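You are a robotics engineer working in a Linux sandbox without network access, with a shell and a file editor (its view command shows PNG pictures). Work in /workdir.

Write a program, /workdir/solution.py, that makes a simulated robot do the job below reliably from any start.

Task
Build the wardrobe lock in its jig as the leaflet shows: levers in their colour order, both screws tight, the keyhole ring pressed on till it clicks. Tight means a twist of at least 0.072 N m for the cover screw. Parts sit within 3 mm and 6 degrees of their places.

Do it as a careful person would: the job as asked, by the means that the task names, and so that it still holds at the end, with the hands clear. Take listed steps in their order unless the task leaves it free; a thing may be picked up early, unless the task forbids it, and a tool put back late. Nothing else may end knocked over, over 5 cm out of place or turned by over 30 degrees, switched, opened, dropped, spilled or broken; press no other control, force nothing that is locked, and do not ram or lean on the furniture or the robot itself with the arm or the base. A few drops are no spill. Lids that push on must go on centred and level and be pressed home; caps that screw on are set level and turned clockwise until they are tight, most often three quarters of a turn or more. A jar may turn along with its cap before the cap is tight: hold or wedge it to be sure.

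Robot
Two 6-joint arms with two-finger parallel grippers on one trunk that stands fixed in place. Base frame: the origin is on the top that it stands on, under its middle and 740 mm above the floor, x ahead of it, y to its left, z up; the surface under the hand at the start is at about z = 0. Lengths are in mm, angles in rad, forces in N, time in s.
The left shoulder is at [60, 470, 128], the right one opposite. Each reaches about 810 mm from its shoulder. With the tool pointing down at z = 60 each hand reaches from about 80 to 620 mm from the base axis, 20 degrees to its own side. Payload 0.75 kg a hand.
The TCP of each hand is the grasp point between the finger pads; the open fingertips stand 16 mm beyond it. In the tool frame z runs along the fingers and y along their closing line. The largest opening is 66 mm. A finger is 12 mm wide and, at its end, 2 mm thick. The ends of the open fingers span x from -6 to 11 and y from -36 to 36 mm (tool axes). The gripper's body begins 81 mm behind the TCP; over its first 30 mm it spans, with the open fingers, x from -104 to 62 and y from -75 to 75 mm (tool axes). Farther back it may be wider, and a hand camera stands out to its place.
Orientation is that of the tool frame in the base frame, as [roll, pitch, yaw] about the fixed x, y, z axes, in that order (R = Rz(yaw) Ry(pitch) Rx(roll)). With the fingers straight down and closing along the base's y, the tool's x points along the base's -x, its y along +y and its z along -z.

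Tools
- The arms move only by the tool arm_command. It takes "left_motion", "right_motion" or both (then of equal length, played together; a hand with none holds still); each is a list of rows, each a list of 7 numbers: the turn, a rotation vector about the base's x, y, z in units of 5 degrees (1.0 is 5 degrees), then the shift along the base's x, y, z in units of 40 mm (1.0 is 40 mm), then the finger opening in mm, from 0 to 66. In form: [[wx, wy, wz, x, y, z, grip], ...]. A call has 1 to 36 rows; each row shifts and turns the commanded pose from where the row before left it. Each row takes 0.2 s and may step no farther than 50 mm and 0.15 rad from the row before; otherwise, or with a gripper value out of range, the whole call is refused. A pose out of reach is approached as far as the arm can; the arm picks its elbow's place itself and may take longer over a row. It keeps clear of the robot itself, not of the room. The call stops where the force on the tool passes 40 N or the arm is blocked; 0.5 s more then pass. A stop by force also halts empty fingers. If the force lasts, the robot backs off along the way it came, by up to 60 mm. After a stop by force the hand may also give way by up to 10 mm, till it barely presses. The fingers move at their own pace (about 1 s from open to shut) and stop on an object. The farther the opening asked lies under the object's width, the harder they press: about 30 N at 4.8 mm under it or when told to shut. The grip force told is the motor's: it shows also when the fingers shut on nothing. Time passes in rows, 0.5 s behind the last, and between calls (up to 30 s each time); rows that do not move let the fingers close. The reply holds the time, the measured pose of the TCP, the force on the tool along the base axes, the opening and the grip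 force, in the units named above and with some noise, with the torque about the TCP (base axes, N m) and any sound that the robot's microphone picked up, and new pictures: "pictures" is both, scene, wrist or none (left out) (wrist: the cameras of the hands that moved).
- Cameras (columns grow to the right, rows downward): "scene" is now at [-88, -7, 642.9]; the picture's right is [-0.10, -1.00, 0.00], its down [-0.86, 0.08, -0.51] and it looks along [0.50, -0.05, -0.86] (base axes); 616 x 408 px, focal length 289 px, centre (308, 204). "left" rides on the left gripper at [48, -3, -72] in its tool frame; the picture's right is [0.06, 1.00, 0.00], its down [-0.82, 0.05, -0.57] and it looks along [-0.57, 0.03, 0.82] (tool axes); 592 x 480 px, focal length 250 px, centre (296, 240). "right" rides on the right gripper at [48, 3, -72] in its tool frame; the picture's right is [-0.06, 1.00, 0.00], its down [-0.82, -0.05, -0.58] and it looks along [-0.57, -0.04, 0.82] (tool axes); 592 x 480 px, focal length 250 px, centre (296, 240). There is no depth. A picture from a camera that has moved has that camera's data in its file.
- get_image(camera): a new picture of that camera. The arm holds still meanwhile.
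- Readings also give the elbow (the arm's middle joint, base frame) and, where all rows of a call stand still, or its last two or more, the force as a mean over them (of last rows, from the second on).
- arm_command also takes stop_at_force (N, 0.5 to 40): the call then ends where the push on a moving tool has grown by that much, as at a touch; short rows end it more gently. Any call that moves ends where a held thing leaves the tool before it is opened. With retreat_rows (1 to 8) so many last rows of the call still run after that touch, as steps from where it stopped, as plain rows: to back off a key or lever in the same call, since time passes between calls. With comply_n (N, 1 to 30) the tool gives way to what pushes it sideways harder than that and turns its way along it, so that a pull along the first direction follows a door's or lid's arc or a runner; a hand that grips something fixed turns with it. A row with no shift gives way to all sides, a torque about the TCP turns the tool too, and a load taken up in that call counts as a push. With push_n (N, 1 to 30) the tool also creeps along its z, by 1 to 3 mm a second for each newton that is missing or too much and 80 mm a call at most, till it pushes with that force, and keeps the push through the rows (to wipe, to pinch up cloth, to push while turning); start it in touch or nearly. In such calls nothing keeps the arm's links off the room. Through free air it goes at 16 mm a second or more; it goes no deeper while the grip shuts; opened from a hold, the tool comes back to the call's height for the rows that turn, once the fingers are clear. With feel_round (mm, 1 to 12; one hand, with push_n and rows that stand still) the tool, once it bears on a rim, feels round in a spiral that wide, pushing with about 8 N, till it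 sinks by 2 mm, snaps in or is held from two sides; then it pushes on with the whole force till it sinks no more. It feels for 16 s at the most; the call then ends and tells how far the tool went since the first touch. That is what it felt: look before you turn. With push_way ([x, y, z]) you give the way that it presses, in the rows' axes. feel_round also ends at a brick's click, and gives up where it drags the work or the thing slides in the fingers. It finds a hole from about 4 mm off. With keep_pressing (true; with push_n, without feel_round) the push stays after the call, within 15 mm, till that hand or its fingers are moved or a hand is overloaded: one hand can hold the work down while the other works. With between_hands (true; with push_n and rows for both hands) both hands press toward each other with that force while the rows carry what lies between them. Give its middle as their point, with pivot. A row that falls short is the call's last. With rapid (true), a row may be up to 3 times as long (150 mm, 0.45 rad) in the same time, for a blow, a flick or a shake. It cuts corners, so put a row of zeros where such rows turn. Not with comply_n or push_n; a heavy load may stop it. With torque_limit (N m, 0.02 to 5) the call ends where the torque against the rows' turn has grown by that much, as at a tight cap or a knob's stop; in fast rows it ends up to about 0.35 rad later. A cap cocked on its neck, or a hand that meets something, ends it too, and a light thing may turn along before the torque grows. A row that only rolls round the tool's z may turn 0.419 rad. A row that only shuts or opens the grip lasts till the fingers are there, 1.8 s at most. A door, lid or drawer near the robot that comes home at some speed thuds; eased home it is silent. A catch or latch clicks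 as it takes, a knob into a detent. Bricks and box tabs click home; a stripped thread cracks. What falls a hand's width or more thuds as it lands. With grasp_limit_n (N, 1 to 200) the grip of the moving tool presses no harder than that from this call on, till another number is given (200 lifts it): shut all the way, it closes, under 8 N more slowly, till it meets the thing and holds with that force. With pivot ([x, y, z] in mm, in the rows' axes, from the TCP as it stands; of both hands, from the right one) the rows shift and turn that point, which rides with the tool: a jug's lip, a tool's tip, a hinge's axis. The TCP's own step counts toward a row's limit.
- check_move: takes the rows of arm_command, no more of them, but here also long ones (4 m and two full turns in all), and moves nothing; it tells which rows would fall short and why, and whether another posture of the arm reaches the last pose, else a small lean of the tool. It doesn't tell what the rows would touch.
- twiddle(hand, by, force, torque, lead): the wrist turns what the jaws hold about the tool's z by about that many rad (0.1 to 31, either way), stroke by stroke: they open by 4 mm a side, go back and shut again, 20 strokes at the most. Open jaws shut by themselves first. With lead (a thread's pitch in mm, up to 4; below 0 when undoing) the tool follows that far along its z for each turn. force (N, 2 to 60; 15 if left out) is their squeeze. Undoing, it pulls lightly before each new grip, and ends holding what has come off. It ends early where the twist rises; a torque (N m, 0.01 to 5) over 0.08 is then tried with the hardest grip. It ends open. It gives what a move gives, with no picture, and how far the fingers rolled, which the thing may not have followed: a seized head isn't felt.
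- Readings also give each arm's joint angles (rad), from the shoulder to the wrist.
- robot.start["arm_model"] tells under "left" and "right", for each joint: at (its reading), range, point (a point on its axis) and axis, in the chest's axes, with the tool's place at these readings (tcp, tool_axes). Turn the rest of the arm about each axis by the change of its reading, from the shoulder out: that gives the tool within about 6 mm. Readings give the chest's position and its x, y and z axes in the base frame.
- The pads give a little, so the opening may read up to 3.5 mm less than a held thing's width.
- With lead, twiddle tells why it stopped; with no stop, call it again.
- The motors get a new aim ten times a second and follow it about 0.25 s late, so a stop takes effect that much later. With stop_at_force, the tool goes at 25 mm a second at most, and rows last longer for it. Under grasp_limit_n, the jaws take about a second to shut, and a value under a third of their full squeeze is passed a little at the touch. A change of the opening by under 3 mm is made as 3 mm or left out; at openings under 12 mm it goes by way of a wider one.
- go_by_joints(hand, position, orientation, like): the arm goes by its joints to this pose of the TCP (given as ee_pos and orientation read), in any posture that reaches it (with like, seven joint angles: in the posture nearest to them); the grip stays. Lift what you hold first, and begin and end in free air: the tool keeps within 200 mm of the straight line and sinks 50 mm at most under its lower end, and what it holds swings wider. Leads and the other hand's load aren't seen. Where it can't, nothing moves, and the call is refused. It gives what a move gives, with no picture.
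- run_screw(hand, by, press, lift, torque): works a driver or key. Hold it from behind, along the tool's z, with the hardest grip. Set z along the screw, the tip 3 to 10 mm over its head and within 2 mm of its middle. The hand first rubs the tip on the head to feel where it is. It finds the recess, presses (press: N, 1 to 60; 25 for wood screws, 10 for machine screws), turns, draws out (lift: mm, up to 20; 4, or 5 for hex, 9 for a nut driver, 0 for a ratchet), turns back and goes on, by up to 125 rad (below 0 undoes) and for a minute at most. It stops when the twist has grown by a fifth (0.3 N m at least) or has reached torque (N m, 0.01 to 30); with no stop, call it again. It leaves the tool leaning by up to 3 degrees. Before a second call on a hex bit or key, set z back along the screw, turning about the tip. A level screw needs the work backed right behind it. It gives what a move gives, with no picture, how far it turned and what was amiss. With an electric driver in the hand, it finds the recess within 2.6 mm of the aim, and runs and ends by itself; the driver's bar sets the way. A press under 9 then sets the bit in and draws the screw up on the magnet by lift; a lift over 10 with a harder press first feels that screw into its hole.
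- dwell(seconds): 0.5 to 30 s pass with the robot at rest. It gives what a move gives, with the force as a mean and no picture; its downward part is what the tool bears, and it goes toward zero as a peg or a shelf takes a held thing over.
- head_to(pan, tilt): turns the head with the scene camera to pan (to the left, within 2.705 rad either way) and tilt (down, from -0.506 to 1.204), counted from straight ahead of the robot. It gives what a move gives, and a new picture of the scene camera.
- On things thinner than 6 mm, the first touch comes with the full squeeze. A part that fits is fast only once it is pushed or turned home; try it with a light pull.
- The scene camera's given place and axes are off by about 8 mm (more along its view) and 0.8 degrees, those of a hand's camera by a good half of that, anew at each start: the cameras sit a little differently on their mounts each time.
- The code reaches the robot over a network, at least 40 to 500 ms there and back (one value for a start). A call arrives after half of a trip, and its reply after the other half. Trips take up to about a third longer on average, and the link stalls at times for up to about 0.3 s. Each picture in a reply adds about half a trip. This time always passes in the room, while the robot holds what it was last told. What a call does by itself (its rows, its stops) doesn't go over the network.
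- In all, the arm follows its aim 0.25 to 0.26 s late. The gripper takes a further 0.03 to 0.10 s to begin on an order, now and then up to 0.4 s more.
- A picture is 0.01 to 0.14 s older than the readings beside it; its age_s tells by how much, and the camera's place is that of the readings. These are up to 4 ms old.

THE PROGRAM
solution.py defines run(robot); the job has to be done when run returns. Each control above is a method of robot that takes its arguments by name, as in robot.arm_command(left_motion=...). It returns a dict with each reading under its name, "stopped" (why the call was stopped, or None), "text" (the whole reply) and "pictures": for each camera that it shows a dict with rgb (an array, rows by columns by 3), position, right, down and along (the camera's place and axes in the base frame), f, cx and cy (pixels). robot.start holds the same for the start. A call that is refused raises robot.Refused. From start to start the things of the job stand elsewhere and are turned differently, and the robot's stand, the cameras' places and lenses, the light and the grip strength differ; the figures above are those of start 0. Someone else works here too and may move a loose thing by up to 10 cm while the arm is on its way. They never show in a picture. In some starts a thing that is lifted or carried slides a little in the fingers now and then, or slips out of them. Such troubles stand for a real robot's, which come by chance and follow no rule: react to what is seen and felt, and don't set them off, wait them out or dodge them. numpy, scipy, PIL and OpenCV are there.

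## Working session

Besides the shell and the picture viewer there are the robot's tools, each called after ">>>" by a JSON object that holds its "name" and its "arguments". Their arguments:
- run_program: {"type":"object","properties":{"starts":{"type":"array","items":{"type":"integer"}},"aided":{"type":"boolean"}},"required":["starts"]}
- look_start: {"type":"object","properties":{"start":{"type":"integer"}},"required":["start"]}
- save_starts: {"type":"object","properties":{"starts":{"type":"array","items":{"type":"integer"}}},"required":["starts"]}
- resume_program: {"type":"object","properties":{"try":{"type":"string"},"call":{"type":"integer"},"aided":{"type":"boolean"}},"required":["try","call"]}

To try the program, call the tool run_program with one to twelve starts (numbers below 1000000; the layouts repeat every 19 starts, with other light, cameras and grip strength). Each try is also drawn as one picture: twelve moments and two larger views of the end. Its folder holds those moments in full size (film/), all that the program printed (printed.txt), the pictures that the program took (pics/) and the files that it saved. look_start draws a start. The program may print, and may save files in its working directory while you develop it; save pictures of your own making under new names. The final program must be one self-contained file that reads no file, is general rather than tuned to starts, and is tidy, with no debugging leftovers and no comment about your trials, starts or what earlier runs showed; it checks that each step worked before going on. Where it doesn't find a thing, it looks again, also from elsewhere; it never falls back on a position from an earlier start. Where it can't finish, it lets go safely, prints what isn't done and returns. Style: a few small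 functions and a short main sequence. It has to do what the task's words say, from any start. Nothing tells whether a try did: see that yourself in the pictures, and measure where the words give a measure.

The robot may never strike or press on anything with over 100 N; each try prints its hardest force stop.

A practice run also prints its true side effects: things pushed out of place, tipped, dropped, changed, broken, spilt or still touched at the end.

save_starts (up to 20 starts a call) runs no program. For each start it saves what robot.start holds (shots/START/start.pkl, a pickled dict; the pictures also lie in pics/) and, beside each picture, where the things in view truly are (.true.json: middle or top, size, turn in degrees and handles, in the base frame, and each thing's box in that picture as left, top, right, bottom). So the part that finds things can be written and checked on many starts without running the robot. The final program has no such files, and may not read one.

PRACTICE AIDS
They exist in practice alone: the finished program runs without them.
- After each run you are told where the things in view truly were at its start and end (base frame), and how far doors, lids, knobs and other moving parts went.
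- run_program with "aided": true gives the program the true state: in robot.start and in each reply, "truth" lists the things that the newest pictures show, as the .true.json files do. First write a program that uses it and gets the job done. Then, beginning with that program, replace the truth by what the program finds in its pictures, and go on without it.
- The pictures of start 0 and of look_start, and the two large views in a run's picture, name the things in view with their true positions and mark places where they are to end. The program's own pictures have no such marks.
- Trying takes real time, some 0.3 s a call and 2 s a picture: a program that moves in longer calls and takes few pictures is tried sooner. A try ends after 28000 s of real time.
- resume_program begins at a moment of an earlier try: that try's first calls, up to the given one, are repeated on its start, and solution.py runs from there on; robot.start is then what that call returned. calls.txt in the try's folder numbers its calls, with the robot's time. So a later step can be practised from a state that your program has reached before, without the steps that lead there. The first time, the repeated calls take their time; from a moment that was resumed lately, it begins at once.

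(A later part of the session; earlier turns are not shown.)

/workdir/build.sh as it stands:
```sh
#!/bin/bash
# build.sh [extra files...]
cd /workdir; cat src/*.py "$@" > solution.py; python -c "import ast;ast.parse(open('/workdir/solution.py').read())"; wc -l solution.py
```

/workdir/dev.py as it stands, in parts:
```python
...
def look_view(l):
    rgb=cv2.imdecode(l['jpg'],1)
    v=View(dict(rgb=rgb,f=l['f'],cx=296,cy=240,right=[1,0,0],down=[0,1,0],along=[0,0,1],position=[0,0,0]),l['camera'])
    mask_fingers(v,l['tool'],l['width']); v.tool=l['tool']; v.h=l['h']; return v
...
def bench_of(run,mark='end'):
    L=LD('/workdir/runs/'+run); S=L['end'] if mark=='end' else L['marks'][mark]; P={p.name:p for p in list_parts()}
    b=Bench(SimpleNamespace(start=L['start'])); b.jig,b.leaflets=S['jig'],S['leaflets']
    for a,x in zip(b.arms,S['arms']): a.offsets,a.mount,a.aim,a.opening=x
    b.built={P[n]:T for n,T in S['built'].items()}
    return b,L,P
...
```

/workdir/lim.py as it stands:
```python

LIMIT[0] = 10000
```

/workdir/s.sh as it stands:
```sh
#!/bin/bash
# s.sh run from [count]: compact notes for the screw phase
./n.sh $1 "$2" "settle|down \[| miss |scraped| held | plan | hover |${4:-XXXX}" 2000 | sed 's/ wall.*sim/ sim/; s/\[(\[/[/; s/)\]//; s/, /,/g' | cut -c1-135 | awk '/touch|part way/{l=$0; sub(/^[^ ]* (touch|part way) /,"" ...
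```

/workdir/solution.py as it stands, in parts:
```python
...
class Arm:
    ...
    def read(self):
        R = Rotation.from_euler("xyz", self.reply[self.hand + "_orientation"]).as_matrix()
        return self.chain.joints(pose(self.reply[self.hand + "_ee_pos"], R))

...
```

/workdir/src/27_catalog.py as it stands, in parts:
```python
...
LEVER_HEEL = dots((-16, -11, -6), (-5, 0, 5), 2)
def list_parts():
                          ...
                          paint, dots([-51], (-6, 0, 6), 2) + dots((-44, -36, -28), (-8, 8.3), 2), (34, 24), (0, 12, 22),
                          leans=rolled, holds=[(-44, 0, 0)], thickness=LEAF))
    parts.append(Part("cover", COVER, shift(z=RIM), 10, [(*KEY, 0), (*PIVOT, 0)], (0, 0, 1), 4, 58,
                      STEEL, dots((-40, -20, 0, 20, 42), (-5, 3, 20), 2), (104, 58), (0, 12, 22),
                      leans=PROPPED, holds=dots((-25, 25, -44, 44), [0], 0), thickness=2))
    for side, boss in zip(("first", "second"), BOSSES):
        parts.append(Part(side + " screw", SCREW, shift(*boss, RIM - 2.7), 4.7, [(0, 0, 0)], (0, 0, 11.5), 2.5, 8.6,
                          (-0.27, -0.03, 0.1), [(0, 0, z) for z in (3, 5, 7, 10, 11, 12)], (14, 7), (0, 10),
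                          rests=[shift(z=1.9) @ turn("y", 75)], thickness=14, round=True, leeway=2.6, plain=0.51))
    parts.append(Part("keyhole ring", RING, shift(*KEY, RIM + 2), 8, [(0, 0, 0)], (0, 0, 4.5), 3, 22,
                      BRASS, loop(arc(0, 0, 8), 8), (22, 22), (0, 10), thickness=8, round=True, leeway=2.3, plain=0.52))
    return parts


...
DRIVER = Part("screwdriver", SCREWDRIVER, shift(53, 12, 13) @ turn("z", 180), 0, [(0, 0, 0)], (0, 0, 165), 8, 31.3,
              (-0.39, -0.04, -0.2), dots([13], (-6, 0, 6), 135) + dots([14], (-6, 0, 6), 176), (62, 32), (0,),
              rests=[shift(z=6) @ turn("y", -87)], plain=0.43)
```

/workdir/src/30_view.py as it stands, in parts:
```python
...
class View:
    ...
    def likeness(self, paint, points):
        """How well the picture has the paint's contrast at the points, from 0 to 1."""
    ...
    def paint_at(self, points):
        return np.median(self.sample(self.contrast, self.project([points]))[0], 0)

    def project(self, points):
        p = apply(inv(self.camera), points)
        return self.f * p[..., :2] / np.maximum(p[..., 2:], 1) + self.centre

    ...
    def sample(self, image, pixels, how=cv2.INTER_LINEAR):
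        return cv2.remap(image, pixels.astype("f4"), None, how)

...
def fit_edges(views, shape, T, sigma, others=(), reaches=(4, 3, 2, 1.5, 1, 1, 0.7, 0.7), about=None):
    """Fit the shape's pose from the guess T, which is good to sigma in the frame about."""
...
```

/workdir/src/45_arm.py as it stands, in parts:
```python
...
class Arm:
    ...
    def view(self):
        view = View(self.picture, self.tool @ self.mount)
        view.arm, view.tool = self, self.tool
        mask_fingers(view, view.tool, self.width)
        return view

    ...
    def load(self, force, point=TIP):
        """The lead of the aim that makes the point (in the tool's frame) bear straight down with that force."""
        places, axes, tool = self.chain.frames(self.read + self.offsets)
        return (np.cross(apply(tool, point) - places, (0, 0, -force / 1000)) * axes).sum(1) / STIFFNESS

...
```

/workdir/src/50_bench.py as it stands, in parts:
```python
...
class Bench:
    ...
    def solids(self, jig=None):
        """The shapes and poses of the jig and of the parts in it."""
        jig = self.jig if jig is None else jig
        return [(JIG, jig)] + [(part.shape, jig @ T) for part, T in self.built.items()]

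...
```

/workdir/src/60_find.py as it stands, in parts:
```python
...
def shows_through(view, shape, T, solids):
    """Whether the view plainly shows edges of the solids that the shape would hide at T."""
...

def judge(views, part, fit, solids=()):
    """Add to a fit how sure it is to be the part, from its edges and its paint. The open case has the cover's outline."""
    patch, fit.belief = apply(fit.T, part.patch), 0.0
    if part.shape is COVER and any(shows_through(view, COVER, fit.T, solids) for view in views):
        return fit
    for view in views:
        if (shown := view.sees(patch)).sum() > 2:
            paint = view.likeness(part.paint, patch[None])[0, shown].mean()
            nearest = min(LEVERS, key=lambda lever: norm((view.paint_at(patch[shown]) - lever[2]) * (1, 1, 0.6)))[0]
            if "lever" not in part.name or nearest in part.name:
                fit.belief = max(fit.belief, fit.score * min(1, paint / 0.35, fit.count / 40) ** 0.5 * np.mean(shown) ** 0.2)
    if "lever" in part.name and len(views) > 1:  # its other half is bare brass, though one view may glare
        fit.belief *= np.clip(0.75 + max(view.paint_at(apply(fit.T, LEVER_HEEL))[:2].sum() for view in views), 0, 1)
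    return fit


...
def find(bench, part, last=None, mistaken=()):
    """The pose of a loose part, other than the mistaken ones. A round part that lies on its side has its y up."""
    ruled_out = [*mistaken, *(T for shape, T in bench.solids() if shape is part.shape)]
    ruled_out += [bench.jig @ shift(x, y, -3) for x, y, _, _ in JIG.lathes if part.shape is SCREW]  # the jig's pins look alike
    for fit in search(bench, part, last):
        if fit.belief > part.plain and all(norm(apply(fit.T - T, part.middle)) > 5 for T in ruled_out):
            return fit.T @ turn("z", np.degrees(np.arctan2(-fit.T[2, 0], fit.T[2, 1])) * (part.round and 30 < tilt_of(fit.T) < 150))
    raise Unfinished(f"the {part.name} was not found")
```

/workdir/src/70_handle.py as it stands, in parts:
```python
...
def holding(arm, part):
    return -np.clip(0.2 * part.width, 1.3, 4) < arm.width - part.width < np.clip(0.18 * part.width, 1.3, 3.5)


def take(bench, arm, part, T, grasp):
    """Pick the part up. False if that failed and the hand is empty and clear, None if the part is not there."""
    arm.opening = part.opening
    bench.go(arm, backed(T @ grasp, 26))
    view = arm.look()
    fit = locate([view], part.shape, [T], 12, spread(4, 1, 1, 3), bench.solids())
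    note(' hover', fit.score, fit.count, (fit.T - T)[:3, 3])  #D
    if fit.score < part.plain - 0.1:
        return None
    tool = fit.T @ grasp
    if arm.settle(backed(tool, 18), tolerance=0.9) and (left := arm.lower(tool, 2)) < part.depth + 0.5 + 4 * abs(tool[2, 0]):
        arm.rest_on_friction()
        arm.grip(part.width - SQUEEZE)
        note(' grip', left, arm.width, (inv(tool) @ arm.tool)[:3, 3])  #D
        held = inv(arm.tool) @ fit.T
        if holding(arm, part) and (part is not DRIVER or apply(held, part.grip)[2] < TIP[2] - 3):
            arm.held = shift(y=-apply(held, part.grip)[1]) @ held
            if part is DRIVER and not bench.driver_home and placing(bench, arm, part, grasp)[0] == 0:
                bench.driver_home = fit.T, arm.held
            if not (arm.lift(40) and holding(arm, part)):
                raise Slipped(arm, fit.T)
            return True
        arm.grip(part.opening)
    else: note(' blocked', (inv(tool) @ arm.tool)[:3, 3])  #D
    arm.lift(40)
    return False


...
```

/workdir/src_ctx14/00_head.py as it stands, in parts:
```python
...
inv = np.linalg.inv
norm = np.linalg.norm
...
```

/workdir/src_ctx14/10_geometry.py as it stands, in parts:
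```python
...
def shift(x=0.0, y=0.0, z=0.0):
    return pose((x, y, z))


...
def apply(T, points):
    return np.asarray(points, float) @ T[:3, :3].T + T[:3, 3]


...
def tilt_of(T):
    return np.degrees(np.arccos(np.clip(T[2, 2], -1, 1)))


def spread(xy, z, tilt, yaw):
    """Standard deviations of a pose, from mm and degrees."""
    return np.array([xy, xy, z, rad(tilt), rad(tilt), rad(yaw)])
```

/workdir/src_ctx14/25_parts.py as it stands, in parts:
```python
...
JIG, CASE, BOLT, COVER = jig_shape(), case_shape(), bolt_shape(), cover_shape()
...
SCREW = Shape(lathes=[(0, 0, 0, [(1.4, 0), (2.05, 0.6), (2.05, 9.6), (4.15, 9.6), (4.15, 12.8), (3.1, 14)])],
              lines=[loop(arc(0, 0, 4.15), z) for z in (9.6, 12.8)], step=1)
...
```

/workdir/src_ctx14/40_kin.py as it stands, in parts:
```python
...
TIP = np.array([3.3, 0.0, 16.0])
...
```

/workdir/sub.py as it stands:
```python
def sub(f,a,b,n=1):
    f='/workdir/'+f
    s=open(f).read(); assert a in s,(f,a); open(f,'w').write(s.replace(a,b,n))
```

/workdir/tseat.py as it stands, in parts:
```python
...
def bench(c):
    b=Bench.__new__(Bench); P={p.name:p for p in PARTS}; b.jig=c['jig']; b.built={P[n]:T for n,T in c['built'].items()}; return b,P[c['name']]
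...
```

```bash
cd /workdir && cat > tsf2.py <<'E'
from dev import *
R=[r for r in pickle.load(open('sf.pkl','rb')) if r[4]>0.4]; F=[]; cur=None
for run,i,mark,kind,bel,sc,cnt,T,e in R:
    if cur!=run: b,L,P=bench_of(run); cur=run; part=P['first screw']
    b.built={P[n]:X for n,X in L['marks'][mark]['built'].items()}
    views=[look_view(L['looks'][k]) for k in (i-1,i)]
    sh=[fit_edges(views,SCREW,T@shift(z=z),spread(1,1,2,2),b.solids(),(1.5,1,0.7)).score for z in (-16,16)]
    pv=[fit_edges([v],SCREW,T,spread(1,1,2,2),b.solids(),(2,1.5,1,0.7)).score for v in views]
    sp=[v.sample(v.specks,v.project(apply(T,[part.patch]))).mean() for v in views]
    pa=[v.likeness(part.paint,apply(T,[part.patch])).mean() for v in views]
    pin=min(norm(apply(inv(b.jig)@T,part.middle)[:2]-(x,y)) for x,y,_,_ in JIG.lathes)
    F.append(dict(id=run[:3]+'_'+run[9:]+' %d %s'%(i,kind),ok=e<7,e=e,bel=bel,sh=sh,pv=pv,sp=sp,pa=pa,low=apply(T,SCREW.points)[:,2].min(),tilt=tilt_of(T),pin=pin,cnt=cnt))
pickle.dump(F,open('sf2.pkl','wb'))
E
python tsf2.py; cat > tsf3.py <<'E'
import pickle,numpy as np
np.set_printoptions(precision=2,suppress=True,linewidth=160)
F=pickle.load(open('sf2.pkl','rb')); T=[f for f in F if f['ok']]; N=[f for f in F if f['e']>14]
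print(len(T),len(N))
for n,g in dict(bel=lambda f:f['bel'],shmax=lambda f:max(f['sh']),shmean=lambda f:np.mean(f['sh']),pvmin=lambda f:min(f['pv']),pvmean=lambda f:np.mean(f['pv']),spmin=lambda f:min(f['sp']),spmean=lambda f:np.mean(f['sp']),pamin=lambda f:min(f['pa']),low=lambda f:f['low'],pin=lambda f:f['pin']).items():
    print(n,np.percentile([g(f) for f in T],[0,3,10,50,90,100]),np.percentile([g(f) for f in N if f['pin']>9 or n=='pin'],[0,10,50,75,90,97,100]))
E
python tsf3.py
```

```text
136 103
bel [0.44 0.49 0.53 0.62 0.71 0.75] [0.4  0.42 0.48 0.51 0.53 0.57 0.61]
shmax [0.06 0.07 0.09 0.15 0.25 0.43] [0.05 0.09 0.25 0.33 0.39 0.47 0.51]
shmean [0.03 0.06 0.08 0.12 0.18 0.34] [0.02 0.08 0.2  0.27 0.35 0.39 0.44]
pvmin [0.36 0.46 0.5  0.6  0.7  0.74] [0.   0.36 0.44 0.47 0.52 0.59 0.84]
pvmean [0.46 0.51 0.54 0.63 0.72 0.76] [0.   0.44 0.49 0.53 0.55 0.62 0.86]
spmin [0.13 0.16 0.19 0.26 0.32 0.35] [0.   0.01 0.08 0.11 0.15 0.16 0.19]
spmean [0.18 0.2  0.23 0.28 0.33 0.36] [0.01 0.03 0.1  0.14 0.16 0.18 0.21]
pamin [0.19 0.29 0.34 0.53 0.67 0.79] [0.   0.07 0.24 0.37 0.47 0.63 0.81]
low [-3.3  -1.62 -0.38  1.14 33.   36.05] [-6.92 -1.44  1.89  9.14 10.59 14.43 18.24]
pin [  5.31  11.76  13.24  75.96 208.57 298.55] [  0.22   2.07 329.79 357.64 388.85 404.55 410.55]
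```

```bash
cd /workdir && cat >> tsf3.py <<'E'
print()
for cap in (1,1.15,1.3):
    g=lambda f:f['bel']*min(cap,np.mean(f['sp'])/0.24)
    print(cap,np.sort([g(f) for f in T])[:10],np.sort([g(f) for f in N if f['pin']>9])[-6:])
for f in F:
    if f['pin']<14 and (not f['ok'] or f['pin']<11): print(f['id'],f['ok'],'e %.0f bel %.2f pin %.1f tilt %.0f low %.0f sp %.2f'%(f['e'],f['bel'],f['pin'],f['tilt'],f['low'],np.mean(f['sp'])))
E
python tsf3.py | tail -n +12; grep -n "^JIG" -A4 src/25_parts.py | cut -c1-200
```

```text
1 [0.39 0.4  0.44 0.47 0.47 0.48 0.49 0.49 0.49 0.51] [0.34 0.34 0.35 0.35 0.39 0.43]
1.15 [0.39 0.4  0.47 0.47 0.48 0.49 0.5  0.51 0.53 0.53] [0.34 0.34 0.35 0.35 0.39 0.43]
1.3 [0.39 0.4  0.47 0.47 0.48 0.49 0.5  0.51 0.53 0.53] [0.34 0.34 0.35 0.35 0.39 0.43]
072_19 144 t False e 57 bel 0.59 pin 3.4 tilt 34 low 2 sp 0.22
072_19 157 n False e 27 bel 0.44 pin 2.8 tilt 75 low 10 sp 0.34
072_19 163 t True e 2 bel 0.49 pin 5.3 tilt 0 low 36 sp 0.20
072_33 120 n False e 30 bel 0.42 pin 2.9 tilt 75 low 10 sp 0.26
074_20 132 n False e 28 bel 0.40 pin 0.7 tilt 75 low 10 sp 0.21
074_20 150 t False e 32 bel 0.51 pin 1.6 tilt 42 low 6 sp 0.35
074_25 125 n False e 35 bel 0.42 pin 3.3 tilt 75 low 10 sp 0.28
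074_31 173 n False e 25 bel 0.41 pin 2.0 tilt 75 low 12 sp 0.31
074_35 182 n False e 27 bel 0.45 pin 2.0 tilt 75 low 10 sp 0.36
074_35 191 n False e 26 bel 0.45 pin 2.1 tilt 75 low 11 sp 0.26
074_35 199 n False e 25 bel 0.53 pin 2.1 tilt 75 low 11 sp 0.32
074_35 199 t True e 2 bel 0.65 pin 10.0 tilt 76 low 35 sp 0.24
074_37 124 n False e 28 bel 0.46 pin 2.7 tilt 75 low 10 sp 0.31
074_37 124 t False e 25 bel 0.67 pin 0.2 tilt 173 low 11 sp 0.44
074_37 133 n False e 29 bel 0.47 pin 2.5 tilt 75 low 10 sp 0.33
074_37 141 n False e 38 bel 0.48 pin 4.1 tilt 75 low 2 sp 0.26
075_48 129 n False e 81 bel 0.49 pin 5.6 tilt 75 low 10 sp 0.21
075_48 129 t False e 87 bel 0.53 pin 1.0 tilt 20 low 7 sp 0.29
075_48 132 t False e 87 bel 0.57 pin 0.3 tilt 10 low 6 sp 0.30
075_48 148 n False e 84 bel 0.40 pin 3.2 tilt 75 low 10 sp 0.24
075_48 294 n False e 85 bel 0.49 pin 4.3 tilt 75 low 11 sp 0.21
075_51 127 n False e 37 bel 0.50 pin 2.1 tilt 75 low 1 sp 0.23
075_51 127 t False e 11 bel 0.72 pin 10.0 tilt 71 low 37 sp 0.24
075_51 135 n False e 28 bel 0.44 pin 3.1 tilt 75 low 11 sp 0.24
075_51 135 t False e 11 bel 0.73 pin 11.6 tilt 76 low 37 sp 0.27
075_51 143 n False e 23 bel 0.48 pin 1.9 tilt 75 low 12 sp 0.25
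075_51 143 t False e 12 bel 0.73 pin 13.9 tilt 64 low 35 sp 0.28
075_52 109 n False e 104 bel 0.47 pin 3.5 tilt 75 low 9 sp 0.37
075_53 135 t False e 46 bel 0.47 pin 2.1 tilt 32 low 6 sp 0.27
075_53 160 t False e 34 bel 0.50 pin 0.6 tilt 10 low 7 sp 0.29
075_53 161 t False e 14 bel 0.66 pin 12.8 tilt 163 low 2 sp 0.39
075_53 171 t False e 57 bel 0.60 pin 1.0 tilt 174 low 16 sp 0.21
075_53 177 t False e 37 bel 0.45 pin 2.4 tilt 33 low 6 sp 0.27
58:JIG, CASE, BOLT, COVER = jig_shape(), case_shape(), bolt_shape(), cover_shape()
59-TRAYS = Shape([(-12, 0, box(-345, -135, -55, 136)), (-12, -2, box(-114, 114, 100, 150)), (-12, 0, box(135, 286, -60, 175)),
60-               (0, 10, box(162, 255, 56, 64)), (0, 10, box(172, 249, 119, 149))]
61-              + [(0, 10, box(x - 25, x + 25, y - 5.5, y + 5.5)) for x in (-286, -186) for y in (-20, 40, 100)], cell=0.5)
62-BARREL = Shape(lathes=[(0, 0, 3.05, [(5.9, 0), (5.9, 26.7), (5.1, 28)])], lines=[loop(arc(0, 0, 5.9), 26.7)])
```

```bash
cd /workdir && python - <<'E'
from sub import sub
sub('src/60_find.py','''def judge(views, part, fit, solids=()):
    """Add to a fit how sure it is to be the part, from its edges and its paint. The open case has the cover's outline."""
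    patch, fit.belief = apply(fit.T, part.patch), 0.0
    if part.shape is COVER and any(shows_through(view, COVER, fit.T, solids) for view in views):
        return fit
''','''def plausibility(views, part, T, solids):
    """A factor for what tells the part at T from other things with its edges and its paint."""
    if part.shape is COVER:  # it is not the open case
        return not any(shows_through(view, COVER, T, solids) for view in views)
    if "lever" in part.name and len(views) > 1:  # its other half is bare brass, though one view may glare
        return np.clip(0.75 + max(view.paint_at(apply(T, LEVER_HEEL))[:2].sum() for view in views), 0, 1)
    if part.shape is SCREW and len(views) > 1:  # it is a speck, and none of the jig's pins
        specks = sorted(view.sample(view.specks, view.project(apply(T, [part.patch]))).mean() for view in views)
        pins = apply(solids[0][1], [(x, y, 5) for x, y, _, _ in JIG.lathes])
        return min(1.15, sum(specks[-2:]) / 0.48) * (norm((apply(T, part.middle) - pins) / (6, 6, 15), axis=1) > 1).all()
    return 1


def judge(views, part, fit, solids=()):
    """Add to a fit how sure it is to be the part, from its edges and its paint."""
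    patch, fit.belief = apply(fit.T, part.patch), 0.0
''')
sub('src/60_find.py','''    if "lever" in part.name and len(views) > 1:  # its other half is bare brass, though one view may glare
        fit.belief *= np.clip(0.75 + max(view.paint_at(apply(fit.T, LEVER_HEEL))[:2].sum() for view in views), 0, 1)
    return fit
''','''    fit.belief *= plausibility(views, part, fit.T, solids)
    return fit
''')
sub('src/60_find.py','''    ruled_out += [bench.jig @ shift(x, y, -3) for x, y, _, _ in JIG.lathes if part.shape is SCREW]  # the jig's pins look alike
''','')
sub('src/27_catalog.py','leeway=2.6, plain=0.51','leeway=2.6, plain=0.5')
E
./n.sh 075_start48 "done second screw wall" "XXX" 32 | cut -c1-140; ./n.sh 075_start44 "done second screw secured" "rolled| tip |restated|settle" 42 | cut -c1-140
```

```text
1145/313 ==== done second screw wall 2370 cpu 315 sim 2652
1150/314 restated [0.1 4.9 2.4 0.2 -2. 0.1]
1151/314 settle 1 [-0.7 0.1 -1.4]
1153/314 down [12.6 1.7 -0.4]
1156/314 spun 7.90 [-0.6 -1.8 -0.7] 156.64 0.07
1160/314 spun 7.90 [-0.4 -1.1 -0.7] 156.60 0.05
1164/314 spun 7.90 [-0.6 -1.3 -1.1] 156.47 0.07
1168/314 spun 7.90 [-0.6 -1.4 -1.2] 156.46 0.09
1172/314 restated [1.1 5.3 -1.6 -2.2 1.5 2.7]
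1174/314 settle 2 [0.1 -0.5 0.1]
1175/314 down [14.1 0.6]
1178/314 spun 7.90 [-0.5 -0.1 0.4] 156.90 -0.00
1182/314 spun 7.90 [-0.5 -0.3 0.2] 156.79 0.07
1183/314 !! arm_command stopped in row 1 (right hand): FORCE 40 N 
1186/314 spun 7.70 [-0.4 0. 1.7] 156.37 0.04
1190/314 !! arm_command stopped in row 15 (right hand): the held thing left the tool; the commanded pose is now the measured one []
1190/314 spun 0.00 [-1.3 1.1 2.9] 130.13 0.04
1193/314 ==== done first screw secured wall 2814 cpu 316 sim 2763
1197/315 restated [0.2 3.7 0.3 -1.7 -0.3 0.7]
1200/315 settle 3 [0.4 -0.4 0.1]
1202/315 down [14.1 2. -0.7]
1205/315 spun 7.90 [0.1 0.8 -0.8] -156.42 0.13
1209/315 spun 7.90 [0.8 -0.2 -0.5] -156.72 0.10
1213/315 spun 7.70 [0.6 0.3 -0.9] -156.66 0.10
1217/315 spun 7.90 [-0.1 0.2 -0.4] -156.87 0.07
1221/315 restated [-0.3 2.2 -0. -0.8 -0.3 0.]
1223/315 settle 2 [-0.3 0.7 1.]
1225/315 down [15. 2. 0.4]
1228/315 spun 7.90 [-1. 0.7 0.1] -156.77 -0.03
1232/315 spun 7.90 [-0. -0. -0.3] -156.59 0.09
1236/315 spun 7.90 [0.6 -0.1 0.1] -156.35 0.15
1237/315 !! arm_command stopped in row 1 (left hand): FORCE 40 N 
749/133 ==== done second screw secured wall 2778 cpu 122 sim 1665
754/135 inspect screwdriver False 0.58 tilt 85.87 [-11.5 0.4 -4.1] 
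755/135 plan right 6.02 111.00 [-7.5 0. 137.9] 31.30
757/136 hover 0.57 333 [0.7 0.1 0.9]
762/136 down [18.3 2.4 0.1]
764/136 grip 0.13 30.40 [1.1 -0.7 0.1]
770/138 refit screwdriver 0.56 tilt 86.25 [-11.5 0.6 -3.8] [([233, -387, 15], -8, 0)]
773/138 plan right 6.75 103.00 [-7.6 -1.6 136.8] 31.30
775/139 hover 0.69 317 [0.8 -0.4 1.2]
779/139 down [18.5 1.5 1.3 1.1]
781/139 grip 1.07 29.10 [-0.7 1.4 -1.6]
787/141 refit screwdriver 0.56 tilt 86.41 [-11.1 1.2 -3.3] [([233, -387, 15], -10, 0)]
791/141 plan right 8.21 111.00 [-7.3 1.6 137.9] 31.30
793/142 hover 0.60 338 [0.2 -1.2 1.2]
796/142 down [19.5 0.5]
798/142 grip 0.46 31.30 [1.1 0.3 0.6]
808/142 down [22.8 12.6 9.7 7.2 5.7 5.4]
809/142 !! arm_command stopped in row 4 (right hand): the force on the tool changed by as much as was asked; the commanded pose now lies on 
809/142 dragged 5.36 [39. 22.5 0.] [3.6 4.8 0.2]
814/144 refit screwdriver 0.06 tilt 88.47 [27.2 22.7 -10.] [([233, -387, 15], -10, 0)]
814/144 inspect screwdriver False 0.59 tilt 87.48 [-10.6 0.5 -3.5] 
817/144 plan right 8.99 103.00 [-7.6 -1.6 136.8] 31.30
819/145 hover 0.65 315 [0.3 -0.2 -1.]
824/145 down [16.5 2.4 1. 0.9]
826/145 grip 0.86 29.20 [-0.3 0.4 -1.3]
832/147 refit screwdriver 0.57 tilt 86.49 [-11.7 1.5 -3.4] [([234, -387, 15], -11, 0)]
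836/147 plan right 9.44 87.00 [-7.3 -3.2 134.6] 31.30
838/148 hover 0.65 298 [0.5 -0.2 -0.2]
843/148 down [18.9 3.4]
845/148 grip 3.40 30.40 [-0.7 0.5 -4.4]
846/148 relay 2.47 [345.4 -382.4 5.3] 86.49
850/148 down [23.3 4.1 1.5 -0.4]
857/150 refit screwdriver 0.65 tilt 85.14 [-10.6 0.5 -4.6] [([255, -363, 15], -12, 0)]
858/150 plan right 2.58 87.00 [-7.8 -1.7 164.6] 31.30
860/151 hover 0.65 333 [0.9 1.2 3.]
863/151 down [18.9 2. -0.1]
865/151 grip -0.11 31.50 [-0.4 1.1 -0.2]
869/151 swung [1.9 -1.2 12.7 -0.7 1.9 0.7] 31.60
873/152 driver 0.63 238 [4.5 -0.6 169.8] [0.1 -0.3 4.8]
877/153 driver 0.60 238 [5. -0.9 169.8] [0.2 -0.1 4.8]
880/154 driver 0.59 242 [6.6 -0.6 171.1] [-0.3 -0.2 6.2]
887/155 driver 0.57 241 [6.3 -0.7 171.] [-0.2 -0.2 6.1]
```

```bash
cd /workdir && python - <<'E'
from sub import sub
sub('src/70_handle.py','''        held = inv(arm.tool) @ fit.T
        if holding(arm, part) and (part is not DRIVER or apply(held, part.grip)[2] < TIP[2] - 3):
            arm.held''','''        if holding(arm, part) and (part is not DRIVER or (inv(tool) @ arm.tool)[2, 3] > -5):
            held = inv(arm.tool) @ fit.T
            arm.held''')
E
./s.sh 075_start53 "done first screw wall" 62 "change|again|restated" | sed 's/second screw//' | cut -c1-150; echo;  ./s.sh 075_start51 "done first screw wall" 40 "change|again|restated|seated [12]" | sed 's/second screw//' | cut -c1-170
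```

```text
550/121 ==== done first screw sim 1166
557/122 square -0.15 57.30 [-1.4 0.6 -1. -0.2 -0.2 -0.1]
562/123 seated 0.91 off 0.45 askew 0.40 False [254,19,34],-89,0
562/123 ==== done cover secured sim 1190
566/125 inspect  False 0.34 tilt 74.96 [471.8 151. 15.3] 
570/127 inspect  False 0.69 tilt 75.10 [5.2 1.7 -1.1] 
580/128 grip 2.72 7.60 [0.7 -0.1 -3.2]
600/131 seated 1 0.35 [6.6] [259,40,39],67,76),([236,-21,37],-179,0
603/132 seated 2 0.26 [1.5] [259,40,39],67,76),([236,-21,37],-179,0
606/133 seated 3 0.24 [1.4] [259,40,39],67,76),([236,-21,37],-179,0
611/135 refit  0.45 tilt 8.73 [-35.4 16.1 -24.7] [259,40,39],67,76),([236,-21,37],-179,0
611/135 inspect  False 0.27 tilt 74.91 [-60. 36.2 -25.7] 
620/138 inspect  True 0.55 tilt 71.30 [4.8 -0.4 -1.3] [259,40,39],67,76),([236,-21,37],-179,0
630/139 grip 1.91 7.80 [-1.7 -0.8 -1.5]
T652: -2.40 0.84; [-0.4 -3.1] 2.67; [-1.1 1.3] 5.07; 
667/144 seated 1 0.34 [1.1] [238,62,38],149,64),([236,-21,37],-179,0
669/145 seated 2 0.35 [1.1] [238,62,38],149,64),([236,-21,37],-179,0
671/146 seated 3 0.32 [1.9] [238,62,38],149,64),([236,-21,37],-179,0
676/148 refit  0.73 tilt 62.55 [4.8 0.1 -0.1] [238,62,38],149,64),([236,-21,37],-179,0
684/149 grip 0.17 7.80 [0.4 -1.4 -0.3]
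T695: -2.40 4.69; [-2.1 -2.3] 0.00; [-1.2 2.5] 0.75; [-1. -3.4] 2.69; [5. 0.3] 6.45; 
729/152 seated 1 0.64 [2.8] [236,62,37],-157,16),([236,-21,37],-179,0
732/153 seated 2 0.67 [2.6] [236,62,37],-157,16),([236,-21,37],-179,0
732/153 ==== done  sim 1525
w7.80 w8.10 w7.80 w8.10 w7.80 w7.80 w7.80 w7.60 
781/154 ==== done first screw secured sim 1642
w0.00 w0.00 w0.00 w0.00 w0.00 w0.00 w0.00 w0.00 
832/156 seated 1 0.36 [3.9] [234,89,16],-117,74),([235,-21,32],176,0
835/157 seated 2 0.66 [5.9] [234,89,16],-117,74),([235,-21,32],176,0
838/158 seated 3 0.43 [4.5] [234,89,16],-117,74),([235,-21,32],176,0
843/160 refit  0.48 tilt 11.48 [-10.3 -33.5 -1.1] [234,89,16],-117,74),([235,-21,32],176,0
843/160 inspect  False 0.25 tilt 75.12 [-23.3 -48.4 -13.8] 
847/161 inspect  True 0.52 tilt 178.80 [9.9 -12.1 3.] [234,89,16],-117,74),([235,-21,32],176,0
852/163 inspect  True 0.70 tilt 6.01 [5.1 0.2 -0.6] [234,89,16],-117,74),([235,-21,32],176,0
861/166 inspect  True 0.35 tilt 177.20 [23. 1.4 18.8] [234,89,16],-117,74),([235,-21,32],176,0
866/168 inspect  True 0.27 tilt 61.98 [71.3 26.1 -11.3] [234,89,16],-117,74),([235,-21,32],176,0
874/171 inspect  True 0.52 tilt 84.93 [68.3 21.8 -23.4] [234,89,16],-117,74),([235,-21,32],176,0
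882/172 blocked [3.3 -0.5 -7.]
887/174 refit  0.37 tilt 85.75 [67. 22. -28.4] [235,-21,32],176,0
887/174 inspect  False 0.34 tilt 74.94 [119. 30.2 -29.4] 
895/177 inspect  True 0.58 tilt 9.92 [11. -12.7 -9.] [234,89,16],-117,74),([235,-21,32],176,0
903/178 blocked [2.5 -0.9 -6.1]
908/180 refit  0.71 tilt 77.95 [5.2 0.5 0.7] [234,90,16],-117,76),([235,-21,32],176,0
921/181 grip 2.04 6.70 [-1.4 -1.9 -8.]
934/181 dragged 6.91 [0. 20. 0.] [-2.5 12.8 -0.5]
939/183 refit  0.70 tilt 85.16 [5. 0.6 -1.5] [239,102,16],111,76),([235,-21,32],176,0
949/184 grip 3.63 7.80 [-2.4 -1.1 -3.1]
T961: -2.40 0.22; [-1.6 -3.] 3.28; [-1.9 3.2] 3.53; [-0.3 -2.3] 3.75; [-0.3 1.6] 3.99; [0.7 -0.8] 6.61; 
999/187 seated 1 0.69 [2.2] [234,61,37],-131,0),([235,-21,32],178,0
1002/188 seated 2 0.68 [1.4] [234,61,37],-131,0),([235,-21,32],178,0
1002/188 ==== done  sim 2174
w7.80 w8.10 w7.80 w7.80 w7.80 w7.80 w7.60 w0.00 
1050/189 ==== done  secured sim 2283
1055/191 inspect screwdriver False 0.53 tilt 87.15 [1. -0.2 -3.4] 
1063/192 grip -0.54 31.30 [-0.8 1.7 0.4]
1067/192 swung [1.3 -1.9 13.6 -0.8 1.9 0.4] 31.70
1071/193 driver 0.69 249 [3.4 -0.7 169.7] [-2.6 0.1 4.9]
1075/194 driver 0.57 249 [4.9 -1. 169.7] [-2.4 0.1 4.8]
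1075/194 tip [-0.2 0. -0.1]
1079/195 driver 0.59 248 [5.1 -1. 169.7] [-2.4 0.1 4.9]
1079/195 tip [0.6 0.1 -0.1]
r0.02 r0.02 r0.01 r0.06 r0.13 r0.20 r0.30 

478/107 ==== done first screw sim 1072
487/108 square -1.35 57.20 [-0.8 0.1 1.4 0.3 -0.1 0.]
492/109 seated 0.87 off 0.68 askew 0.27 False [203,19,34],-89,0
492/109 ==== done cover secured sim 1101
496/111 inspect  False 0.32 tilt 75.12 [74.2 131.6 -32.5] 
501/113 inspect  False 0.73 tilt 75.10 [11.7 0.2 0.1] 
504/113 !! arm_command None ["left hand out of reach,: row 28 (row 28: the arm would meet the robot's body; short by 5.0 mm and 0.0 rad
509/114 !! arm_command None ["left hand out of reach,: row 1 (row 1: the arm would meet the robot's body; short by 3.0 mm and 0.0 rad)"
509/114 blocked [2.2 1.4 -8.7]
514/116 refit  0.65 tilt 76.28 [13. -3.7 1.5] [186,-21,37],-151,0),([71,6,4],57,75
527/117 grip 0.20 13.30 [2.6 -2.7 -0.8]
528/117 relay 1.30 [105.5 74.5 1.5] 75.00
543/119 refit  0.61 tilt 77.79 [11. -2.5 1.7] [87,80,4],3,75
553/120 grip -0.47 7.90 [0.8 0.9 0.2]
T565: -2.40 6.95; [-2.2 -2.9] -0.10; [-1.8 0.5] 0.80; [-0.8 -2.2] 1.09; [2.1 -0.9] 4.08; 
600/125 seated 3 0.46 [7.5] [186,-21,37],-152,0),([189,66,38],-54,72
605/127 refit  0.72 tilt 69.23 [11.4 0.7 2.5] [186,-21,37],-152,0),([189,66,38],-54,72
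614/128 grip 0.00 7.60 [1.2 -1.4 0.1]
T623: -2.40 8.18; [0.1 -3.] 0.86; [7.1 -2.5] 9.43; 
643/133 seated 3 0.48 [5.4] [186,-21,37],-152,0),([185,65,39],-74,75
648/135 refit  0.72 tilt 76.63 [11.2 0.5 0.9] [186,-21,37],-152,0),([185,65,39],-74,75
657/136 grip 0.04 7.90 [-0. 0.5 0.1]
T668: -2.40 6.03; [-3.2 -2.3] -0.01; [-2.8 2.7] 0.62; [-1.7 -2.7] 0.72; [-1.3 3.7] 1.55; [0.3 0.5] 2.54; [1.2 -0.1] 6.16; 
716/141 seated 3 0.36 [1.9] [185,-21,37],-152,0),([184,57,38],-26,63
721/143 refit  0.74 tilt 63.81 [11.5 0.8 1.5] [185,-21,37],-152,0),([184,57,38],-26,63
729/144 grip -0.57 7.90 [0.1 -0.6 0.7]
T740: -2.40 6.32; [-0.1 -2.] 0.11; [0. 2.9] 0.36; [0.1 -1.6] 5.51; 
767/148 ==== done  sim 1670
w7.90 w7.90 w7.90 w7.90 w7.90 w7.90 w7.60 w7.60 
815/149 ==== done first screw secured sim 1786
w7.90 w7.90 w7.90 w7.90 w7.90 w7.90 w7.90 w7.90 
865/150 ==== done  secured sim 1908
870/152 inspect screwdriver False 0.52 tilt 86.81 [12.5 1.5 -3.4] 
880/153 grip 1.89 32.80 [0.7 -0.1 -2.6]
884/153 swung [3.2 -4.1 12.5 -0.2 2.1 0.9] 31.70
888/154 driver 0.75 243 [7.6 -0.3 170.4] [3.5 -0.3 5.4]
892/155 driver 0.74 243 [7.9 -0.4 170.5] [3.5 -0.4 5.5]
892/155 tip [-0.9 -0.3 -0.2]
895/156 driver 0.70 242 [7.9 0.6 170.5] [3.5 -0.5 5.6]
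895/156 tip [1.1 -1.2 -0.1]
```

```bash
cd /workdir && time python tins.py 074_start3 075_start4[04] 075_start5[123] && ./build.sh hooks.py lim.py
```

```text
107 time 1.0274396588869183
old hits 67 false 2
new hits 73 false 0
074_30 137 screwdriver 0.43: 0.42 (7) -> 0.58 (7)
074_31 43 guide sleeve 0.58: 0.29 (16) -> 0.70 (5)
074_31 57 guide sleeve 0.58: 0.34 (14) -> 0.72 (5)
074_35 59 white lever 0.58: 0.75 (356) -> 0.11 (344)
074_35 61 white lever 0.58: 0.79 (324) -> 0.13 (361)
074_35 137 black lever 0.58: 0.00 (85) -> 0.79 (2)
074_35 233 keyhole ring 0.52: 0.04 (31) -> 0.70 (2)
074_35 247 keyhole ring 0.52: 0.03 (39) -> 0.69 (2)
074_35 265 keyhole ring 0.52: 0.03 (54) -> 0.70 (2)
075_44 114 second screw 0.50: 0.51 (7) -> 0.45 (7)
2168 solution.py
real	0m58.719s
user	1m46.776s
sys	0m4.059s
```

```bash
cd /workdir && ls && cat build.sh && wc -l src/*.py && ./build.sh hooks.py lim.py && python -c "import ast;ast.parse(open('solution.py').read());print('ok')" && cat lim.py hooks.py
```

```text
arm0.py
arm1.py
base0.py
build.sh
cases.py
dev.py
drops.py
ds.py
dump.py
exp.py
exp0.py
exp_full_tail.py
exp_reduced.py
fit_bolt.py
fit_case.py
fit_driver.py
fit_finger.py
fit_lever.py
fit_screw.py
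gt.pkl
gt.py
hooks.py
jq.py
kin0.py
last.sh
lim.py
mont.py
mv.py
n.sh
names.py
odd.py
pics
plot.py
res.py
runs
s.sh
sf.pkl
sf2.pkl
shots
solution.py
spots.pkl
src
src_ctx10
src_ctx11
src_ctx12
src_ctx13
src_ctx14
src_ctx5
src_ctx6
src_ctx7
src_ctx8
src_ctx9
start0
sub.py
t.py
t2.py
tbr.py
tdriver.py
tdrv.py
tfr.py
tins.py
tints.pkl
tipxy.py
tp.py
tplan.py
tr.py
trank.py
trec.py
tsc.py
tscr.py
tscr2.py
tscrew.py
tscrew2.py
tseat.py
tsf.py
tsf2.py
tsf3.py
tspot.py
up.py
v
#!/bin/bash
# build.sh [extra files...]
cd /workdir; cat src/*.py "$@" > solution.py; python -c "import ast;ast.parse(open('/workdir/solution.py').read())"; wc -l solution.py
    23 src/00_head.py
    47 src/10_geometry.py
   111 src/20_shape.py
    30 src/22_loft.py
    70 src/25_parts.py
   110 src/27_catalog.py
   179 src/30_view.py
    48 src/32_search.py
    57 src/35_fingers.py
    59 src/40_kin.py
   248 src/45_arm.py
   132 src/50_bench.py
   109 src/55_calibrate.py
   203 src/60_find.py
    81 src/65_plan.py
   310 src/70_handle.py
    68 src/80_driver.py
   160 src/85_fasten.py
    51 src/90_main.py
  2096 total
2168 solution.py
ok

LIMIT[0] = 10000


# ---- development hooks
import pickle, time, traceback, os
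np.set_printoptions(precision=1, suppress=True, linewidth=170)
LOG = dict(looks=[], truth={}, notes=[], marks={}, moves=[])
CALLS, SIM, WALL, LIMIT = [0], [0], time.time(), [1e9]
def note(*a):
    line = '%d/%d ' % (CALLS[0], len(LOG['looks']) - 1) + ' '.join('%.2f' % x if isinstance(x, float) else str(np.array(x) if isinstance(x, list) else x) for x in a)
    LOG['notes'].append(line)
def _truths(part):
    key = {'case': 'lock case', 'bolt': 'lock bolt', 'cover': 'lock cover', 'screwdriver': 'cross screwdriver'}.get(part.name, 'cover screw' if 'screw' in part.name else part.name.replace(' lever', ' lock lever'))
    return [t for t in LOG.get('now') or [] if t['name'] == key]
def true(part): return [(t['centre'], t['yaw'], t['tilt']) for t in _truths(part)].__repr__().replace('.0', '')
def err(part, T):
    p = part.shape.points; c = apply(T, (p.min(0) + p.max(0)) / 2 + [0, 0, -1 if part.shape is COVER or 'lever' in part.name else 0])
    return min([c - t['centre'] for t in _truths(part)], key=norm, default=c)
def state(bench):
    return dict(jig=bench.jig, leaflets=bench.leaflets, built={p.name: T for p, T in bench.built.items()},
                arms=[(a.offsets, a.mount, a.aim, a.opening) for a in bench.arms], views=[v.index for v in bench.views], lock_views=[v.index for v in bench.lock_views], call=CALLS[0])
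def checkpoint(bench, name):
    LOG['marks'][name] = state(bench); note('==== done', name, 'wall %.0f cpu %.0f sim %.0f' % (time.time() - WALL, time.process_time(), SIM[0]))
class Spy:
    def __init__(s, robot): s._r = robot; s.start = robot.start; s.Refused = robot.Refused; s.note(robot.start)
    def note(s, r):
        if r.get('pictures') and 'truth' in r: LOG['now'] = r['truth']
    def __getattr__(s, name):
        def call(**k):
            r = getattr(s._r, name)(**k); CALLS[0] += 1; s.note(r); assert time.time() - WALL < LIMIT[0], 'dev time limit'; SIM[0] = r.get('time_s', SIM[0])
            if r['stopped'] or 'out of reach' in r['text']: note('   !!', name, r['stopped'], [l for l in r['text'].split('\n') if 'out of reach' in l].__repr__())
            for l in r['text'].split('\n'):
                if l.startswith(('sound', 'heard')) or 'microphone' in l: note('   ))', l)
            return r
        return call
def restore(robot, run, mark, parts):
    L = pickle.load(open('/workdir/runs/%s/log.pkl' % run, 'rb')); S = L['marks'][mark]
    b = Bench(SimpleNamespace(start=L['start'])); b.robot = robot; b.jig, b.leaflets = S['jig'], S['leaflets']
    LOG['start'] = L['start']; LOG['bench'] = b
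    for a, (a.offsets, a.mount, a.aim, a.opening) in [(a, x) for a, x in zip(b.arms, S['arms'])]: a.robot, a.reply = robot, robot.start; a.aim, a.opening = a.read, min(66, a.width)
    b.built = {p: S['built'][p.name] for p in parts if p.name in S['built']}
    for i in S['views'] + S['lock_views']:
        l = L['looks'][i]; LOG['looks'].append(l)
        v = View(dict(rgb=cv2.imdecode(l['jpg'], 1), f=l['f'], cx=296, cy=240, right=[1, 0, 0], down=[0, 1, 0], along=[0, 0, 1], position=[0, 0, 0]), l['camera'])
        mask_fingers(v, l['tool'], l['width']); v.index = len(LOG['looks']) - 1; v.tool, v.arm = l['tool'], b.arms[l['h'] == 'left']
        (b.views if i in S['views'] else b.lock_views).append(v)
    return b
_look = Arm.look
def look(self):
    v = _look(self)
    LOG['looks'].append(dict(h=self.hand, call=CALLS[0], jpg=cv2.imencode('.jpg', self.picture['rgb'], [cv2.IMWRITE_JPEG_QUALITY, 96, cv2.IMWRITE_JPEG_SAMPLING_FACTOR, cv2.IMWRITE_JPEG_SAMPLING_FACTOR_444])[1], f=self.picture['f'], camera=v.camera, tool=self.tool, width=self.width, truth=LOG.get('now')))
    v.index = len(LOG['looks']) - 1
    return v
Arm.look = look
_send = Arm.send
def send(self, rows, **k):
    aim = self.aim.copy(); ok = _send(self, rows, **k); r = self.reply
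    LOG['moves'].append((CALLS[0], self.hand, ok and 'push_n' not in k, aim, self.read, r[self.hand + '_contact_force'], r[self.hand + '_wrist_torque'], self.width, r[self.hand + '_grasp_force']))
    return ok
Arm.send = send
_run = run
def run(robot):
    t = time.process_time(); LOG['start'] = robot.start
    try: _run(Spy(robot))
    except Exception: print(traceback.format_exc()[-400:])
    print('cpu %.0f' % (time.process_time() - t), 'looks', len(LOG['looks']), 'calls', CALLS[0])
    if 'bench' in LOG: LOG['end'] = state(LOG.pop('bench'))
    pickle.dump(LOG, open('log.pkl', 'wb')); open('notes.txt', 'w').write('\n'.join(LOG['notes']) + '\n')
def screws(): return str([(t['centre'], t['yaw'], t['tilt']) for t in LOG.get('now') or [] if 'screw' in t['name'] and 'cross' not in t['name'] and t['centre'][2] > 20]).replace('.0', '')
def extra(r): return ' | '.join(l for l in r['text'].split('\n') if not l.startswith(('time_s', 'left_', 'right_', 'chest', 'head', 'left joints', 'right joints')))
def tw(T): return to_twist(T) * [1, 1, 1, 57.3, 57.3, 57.3]
```

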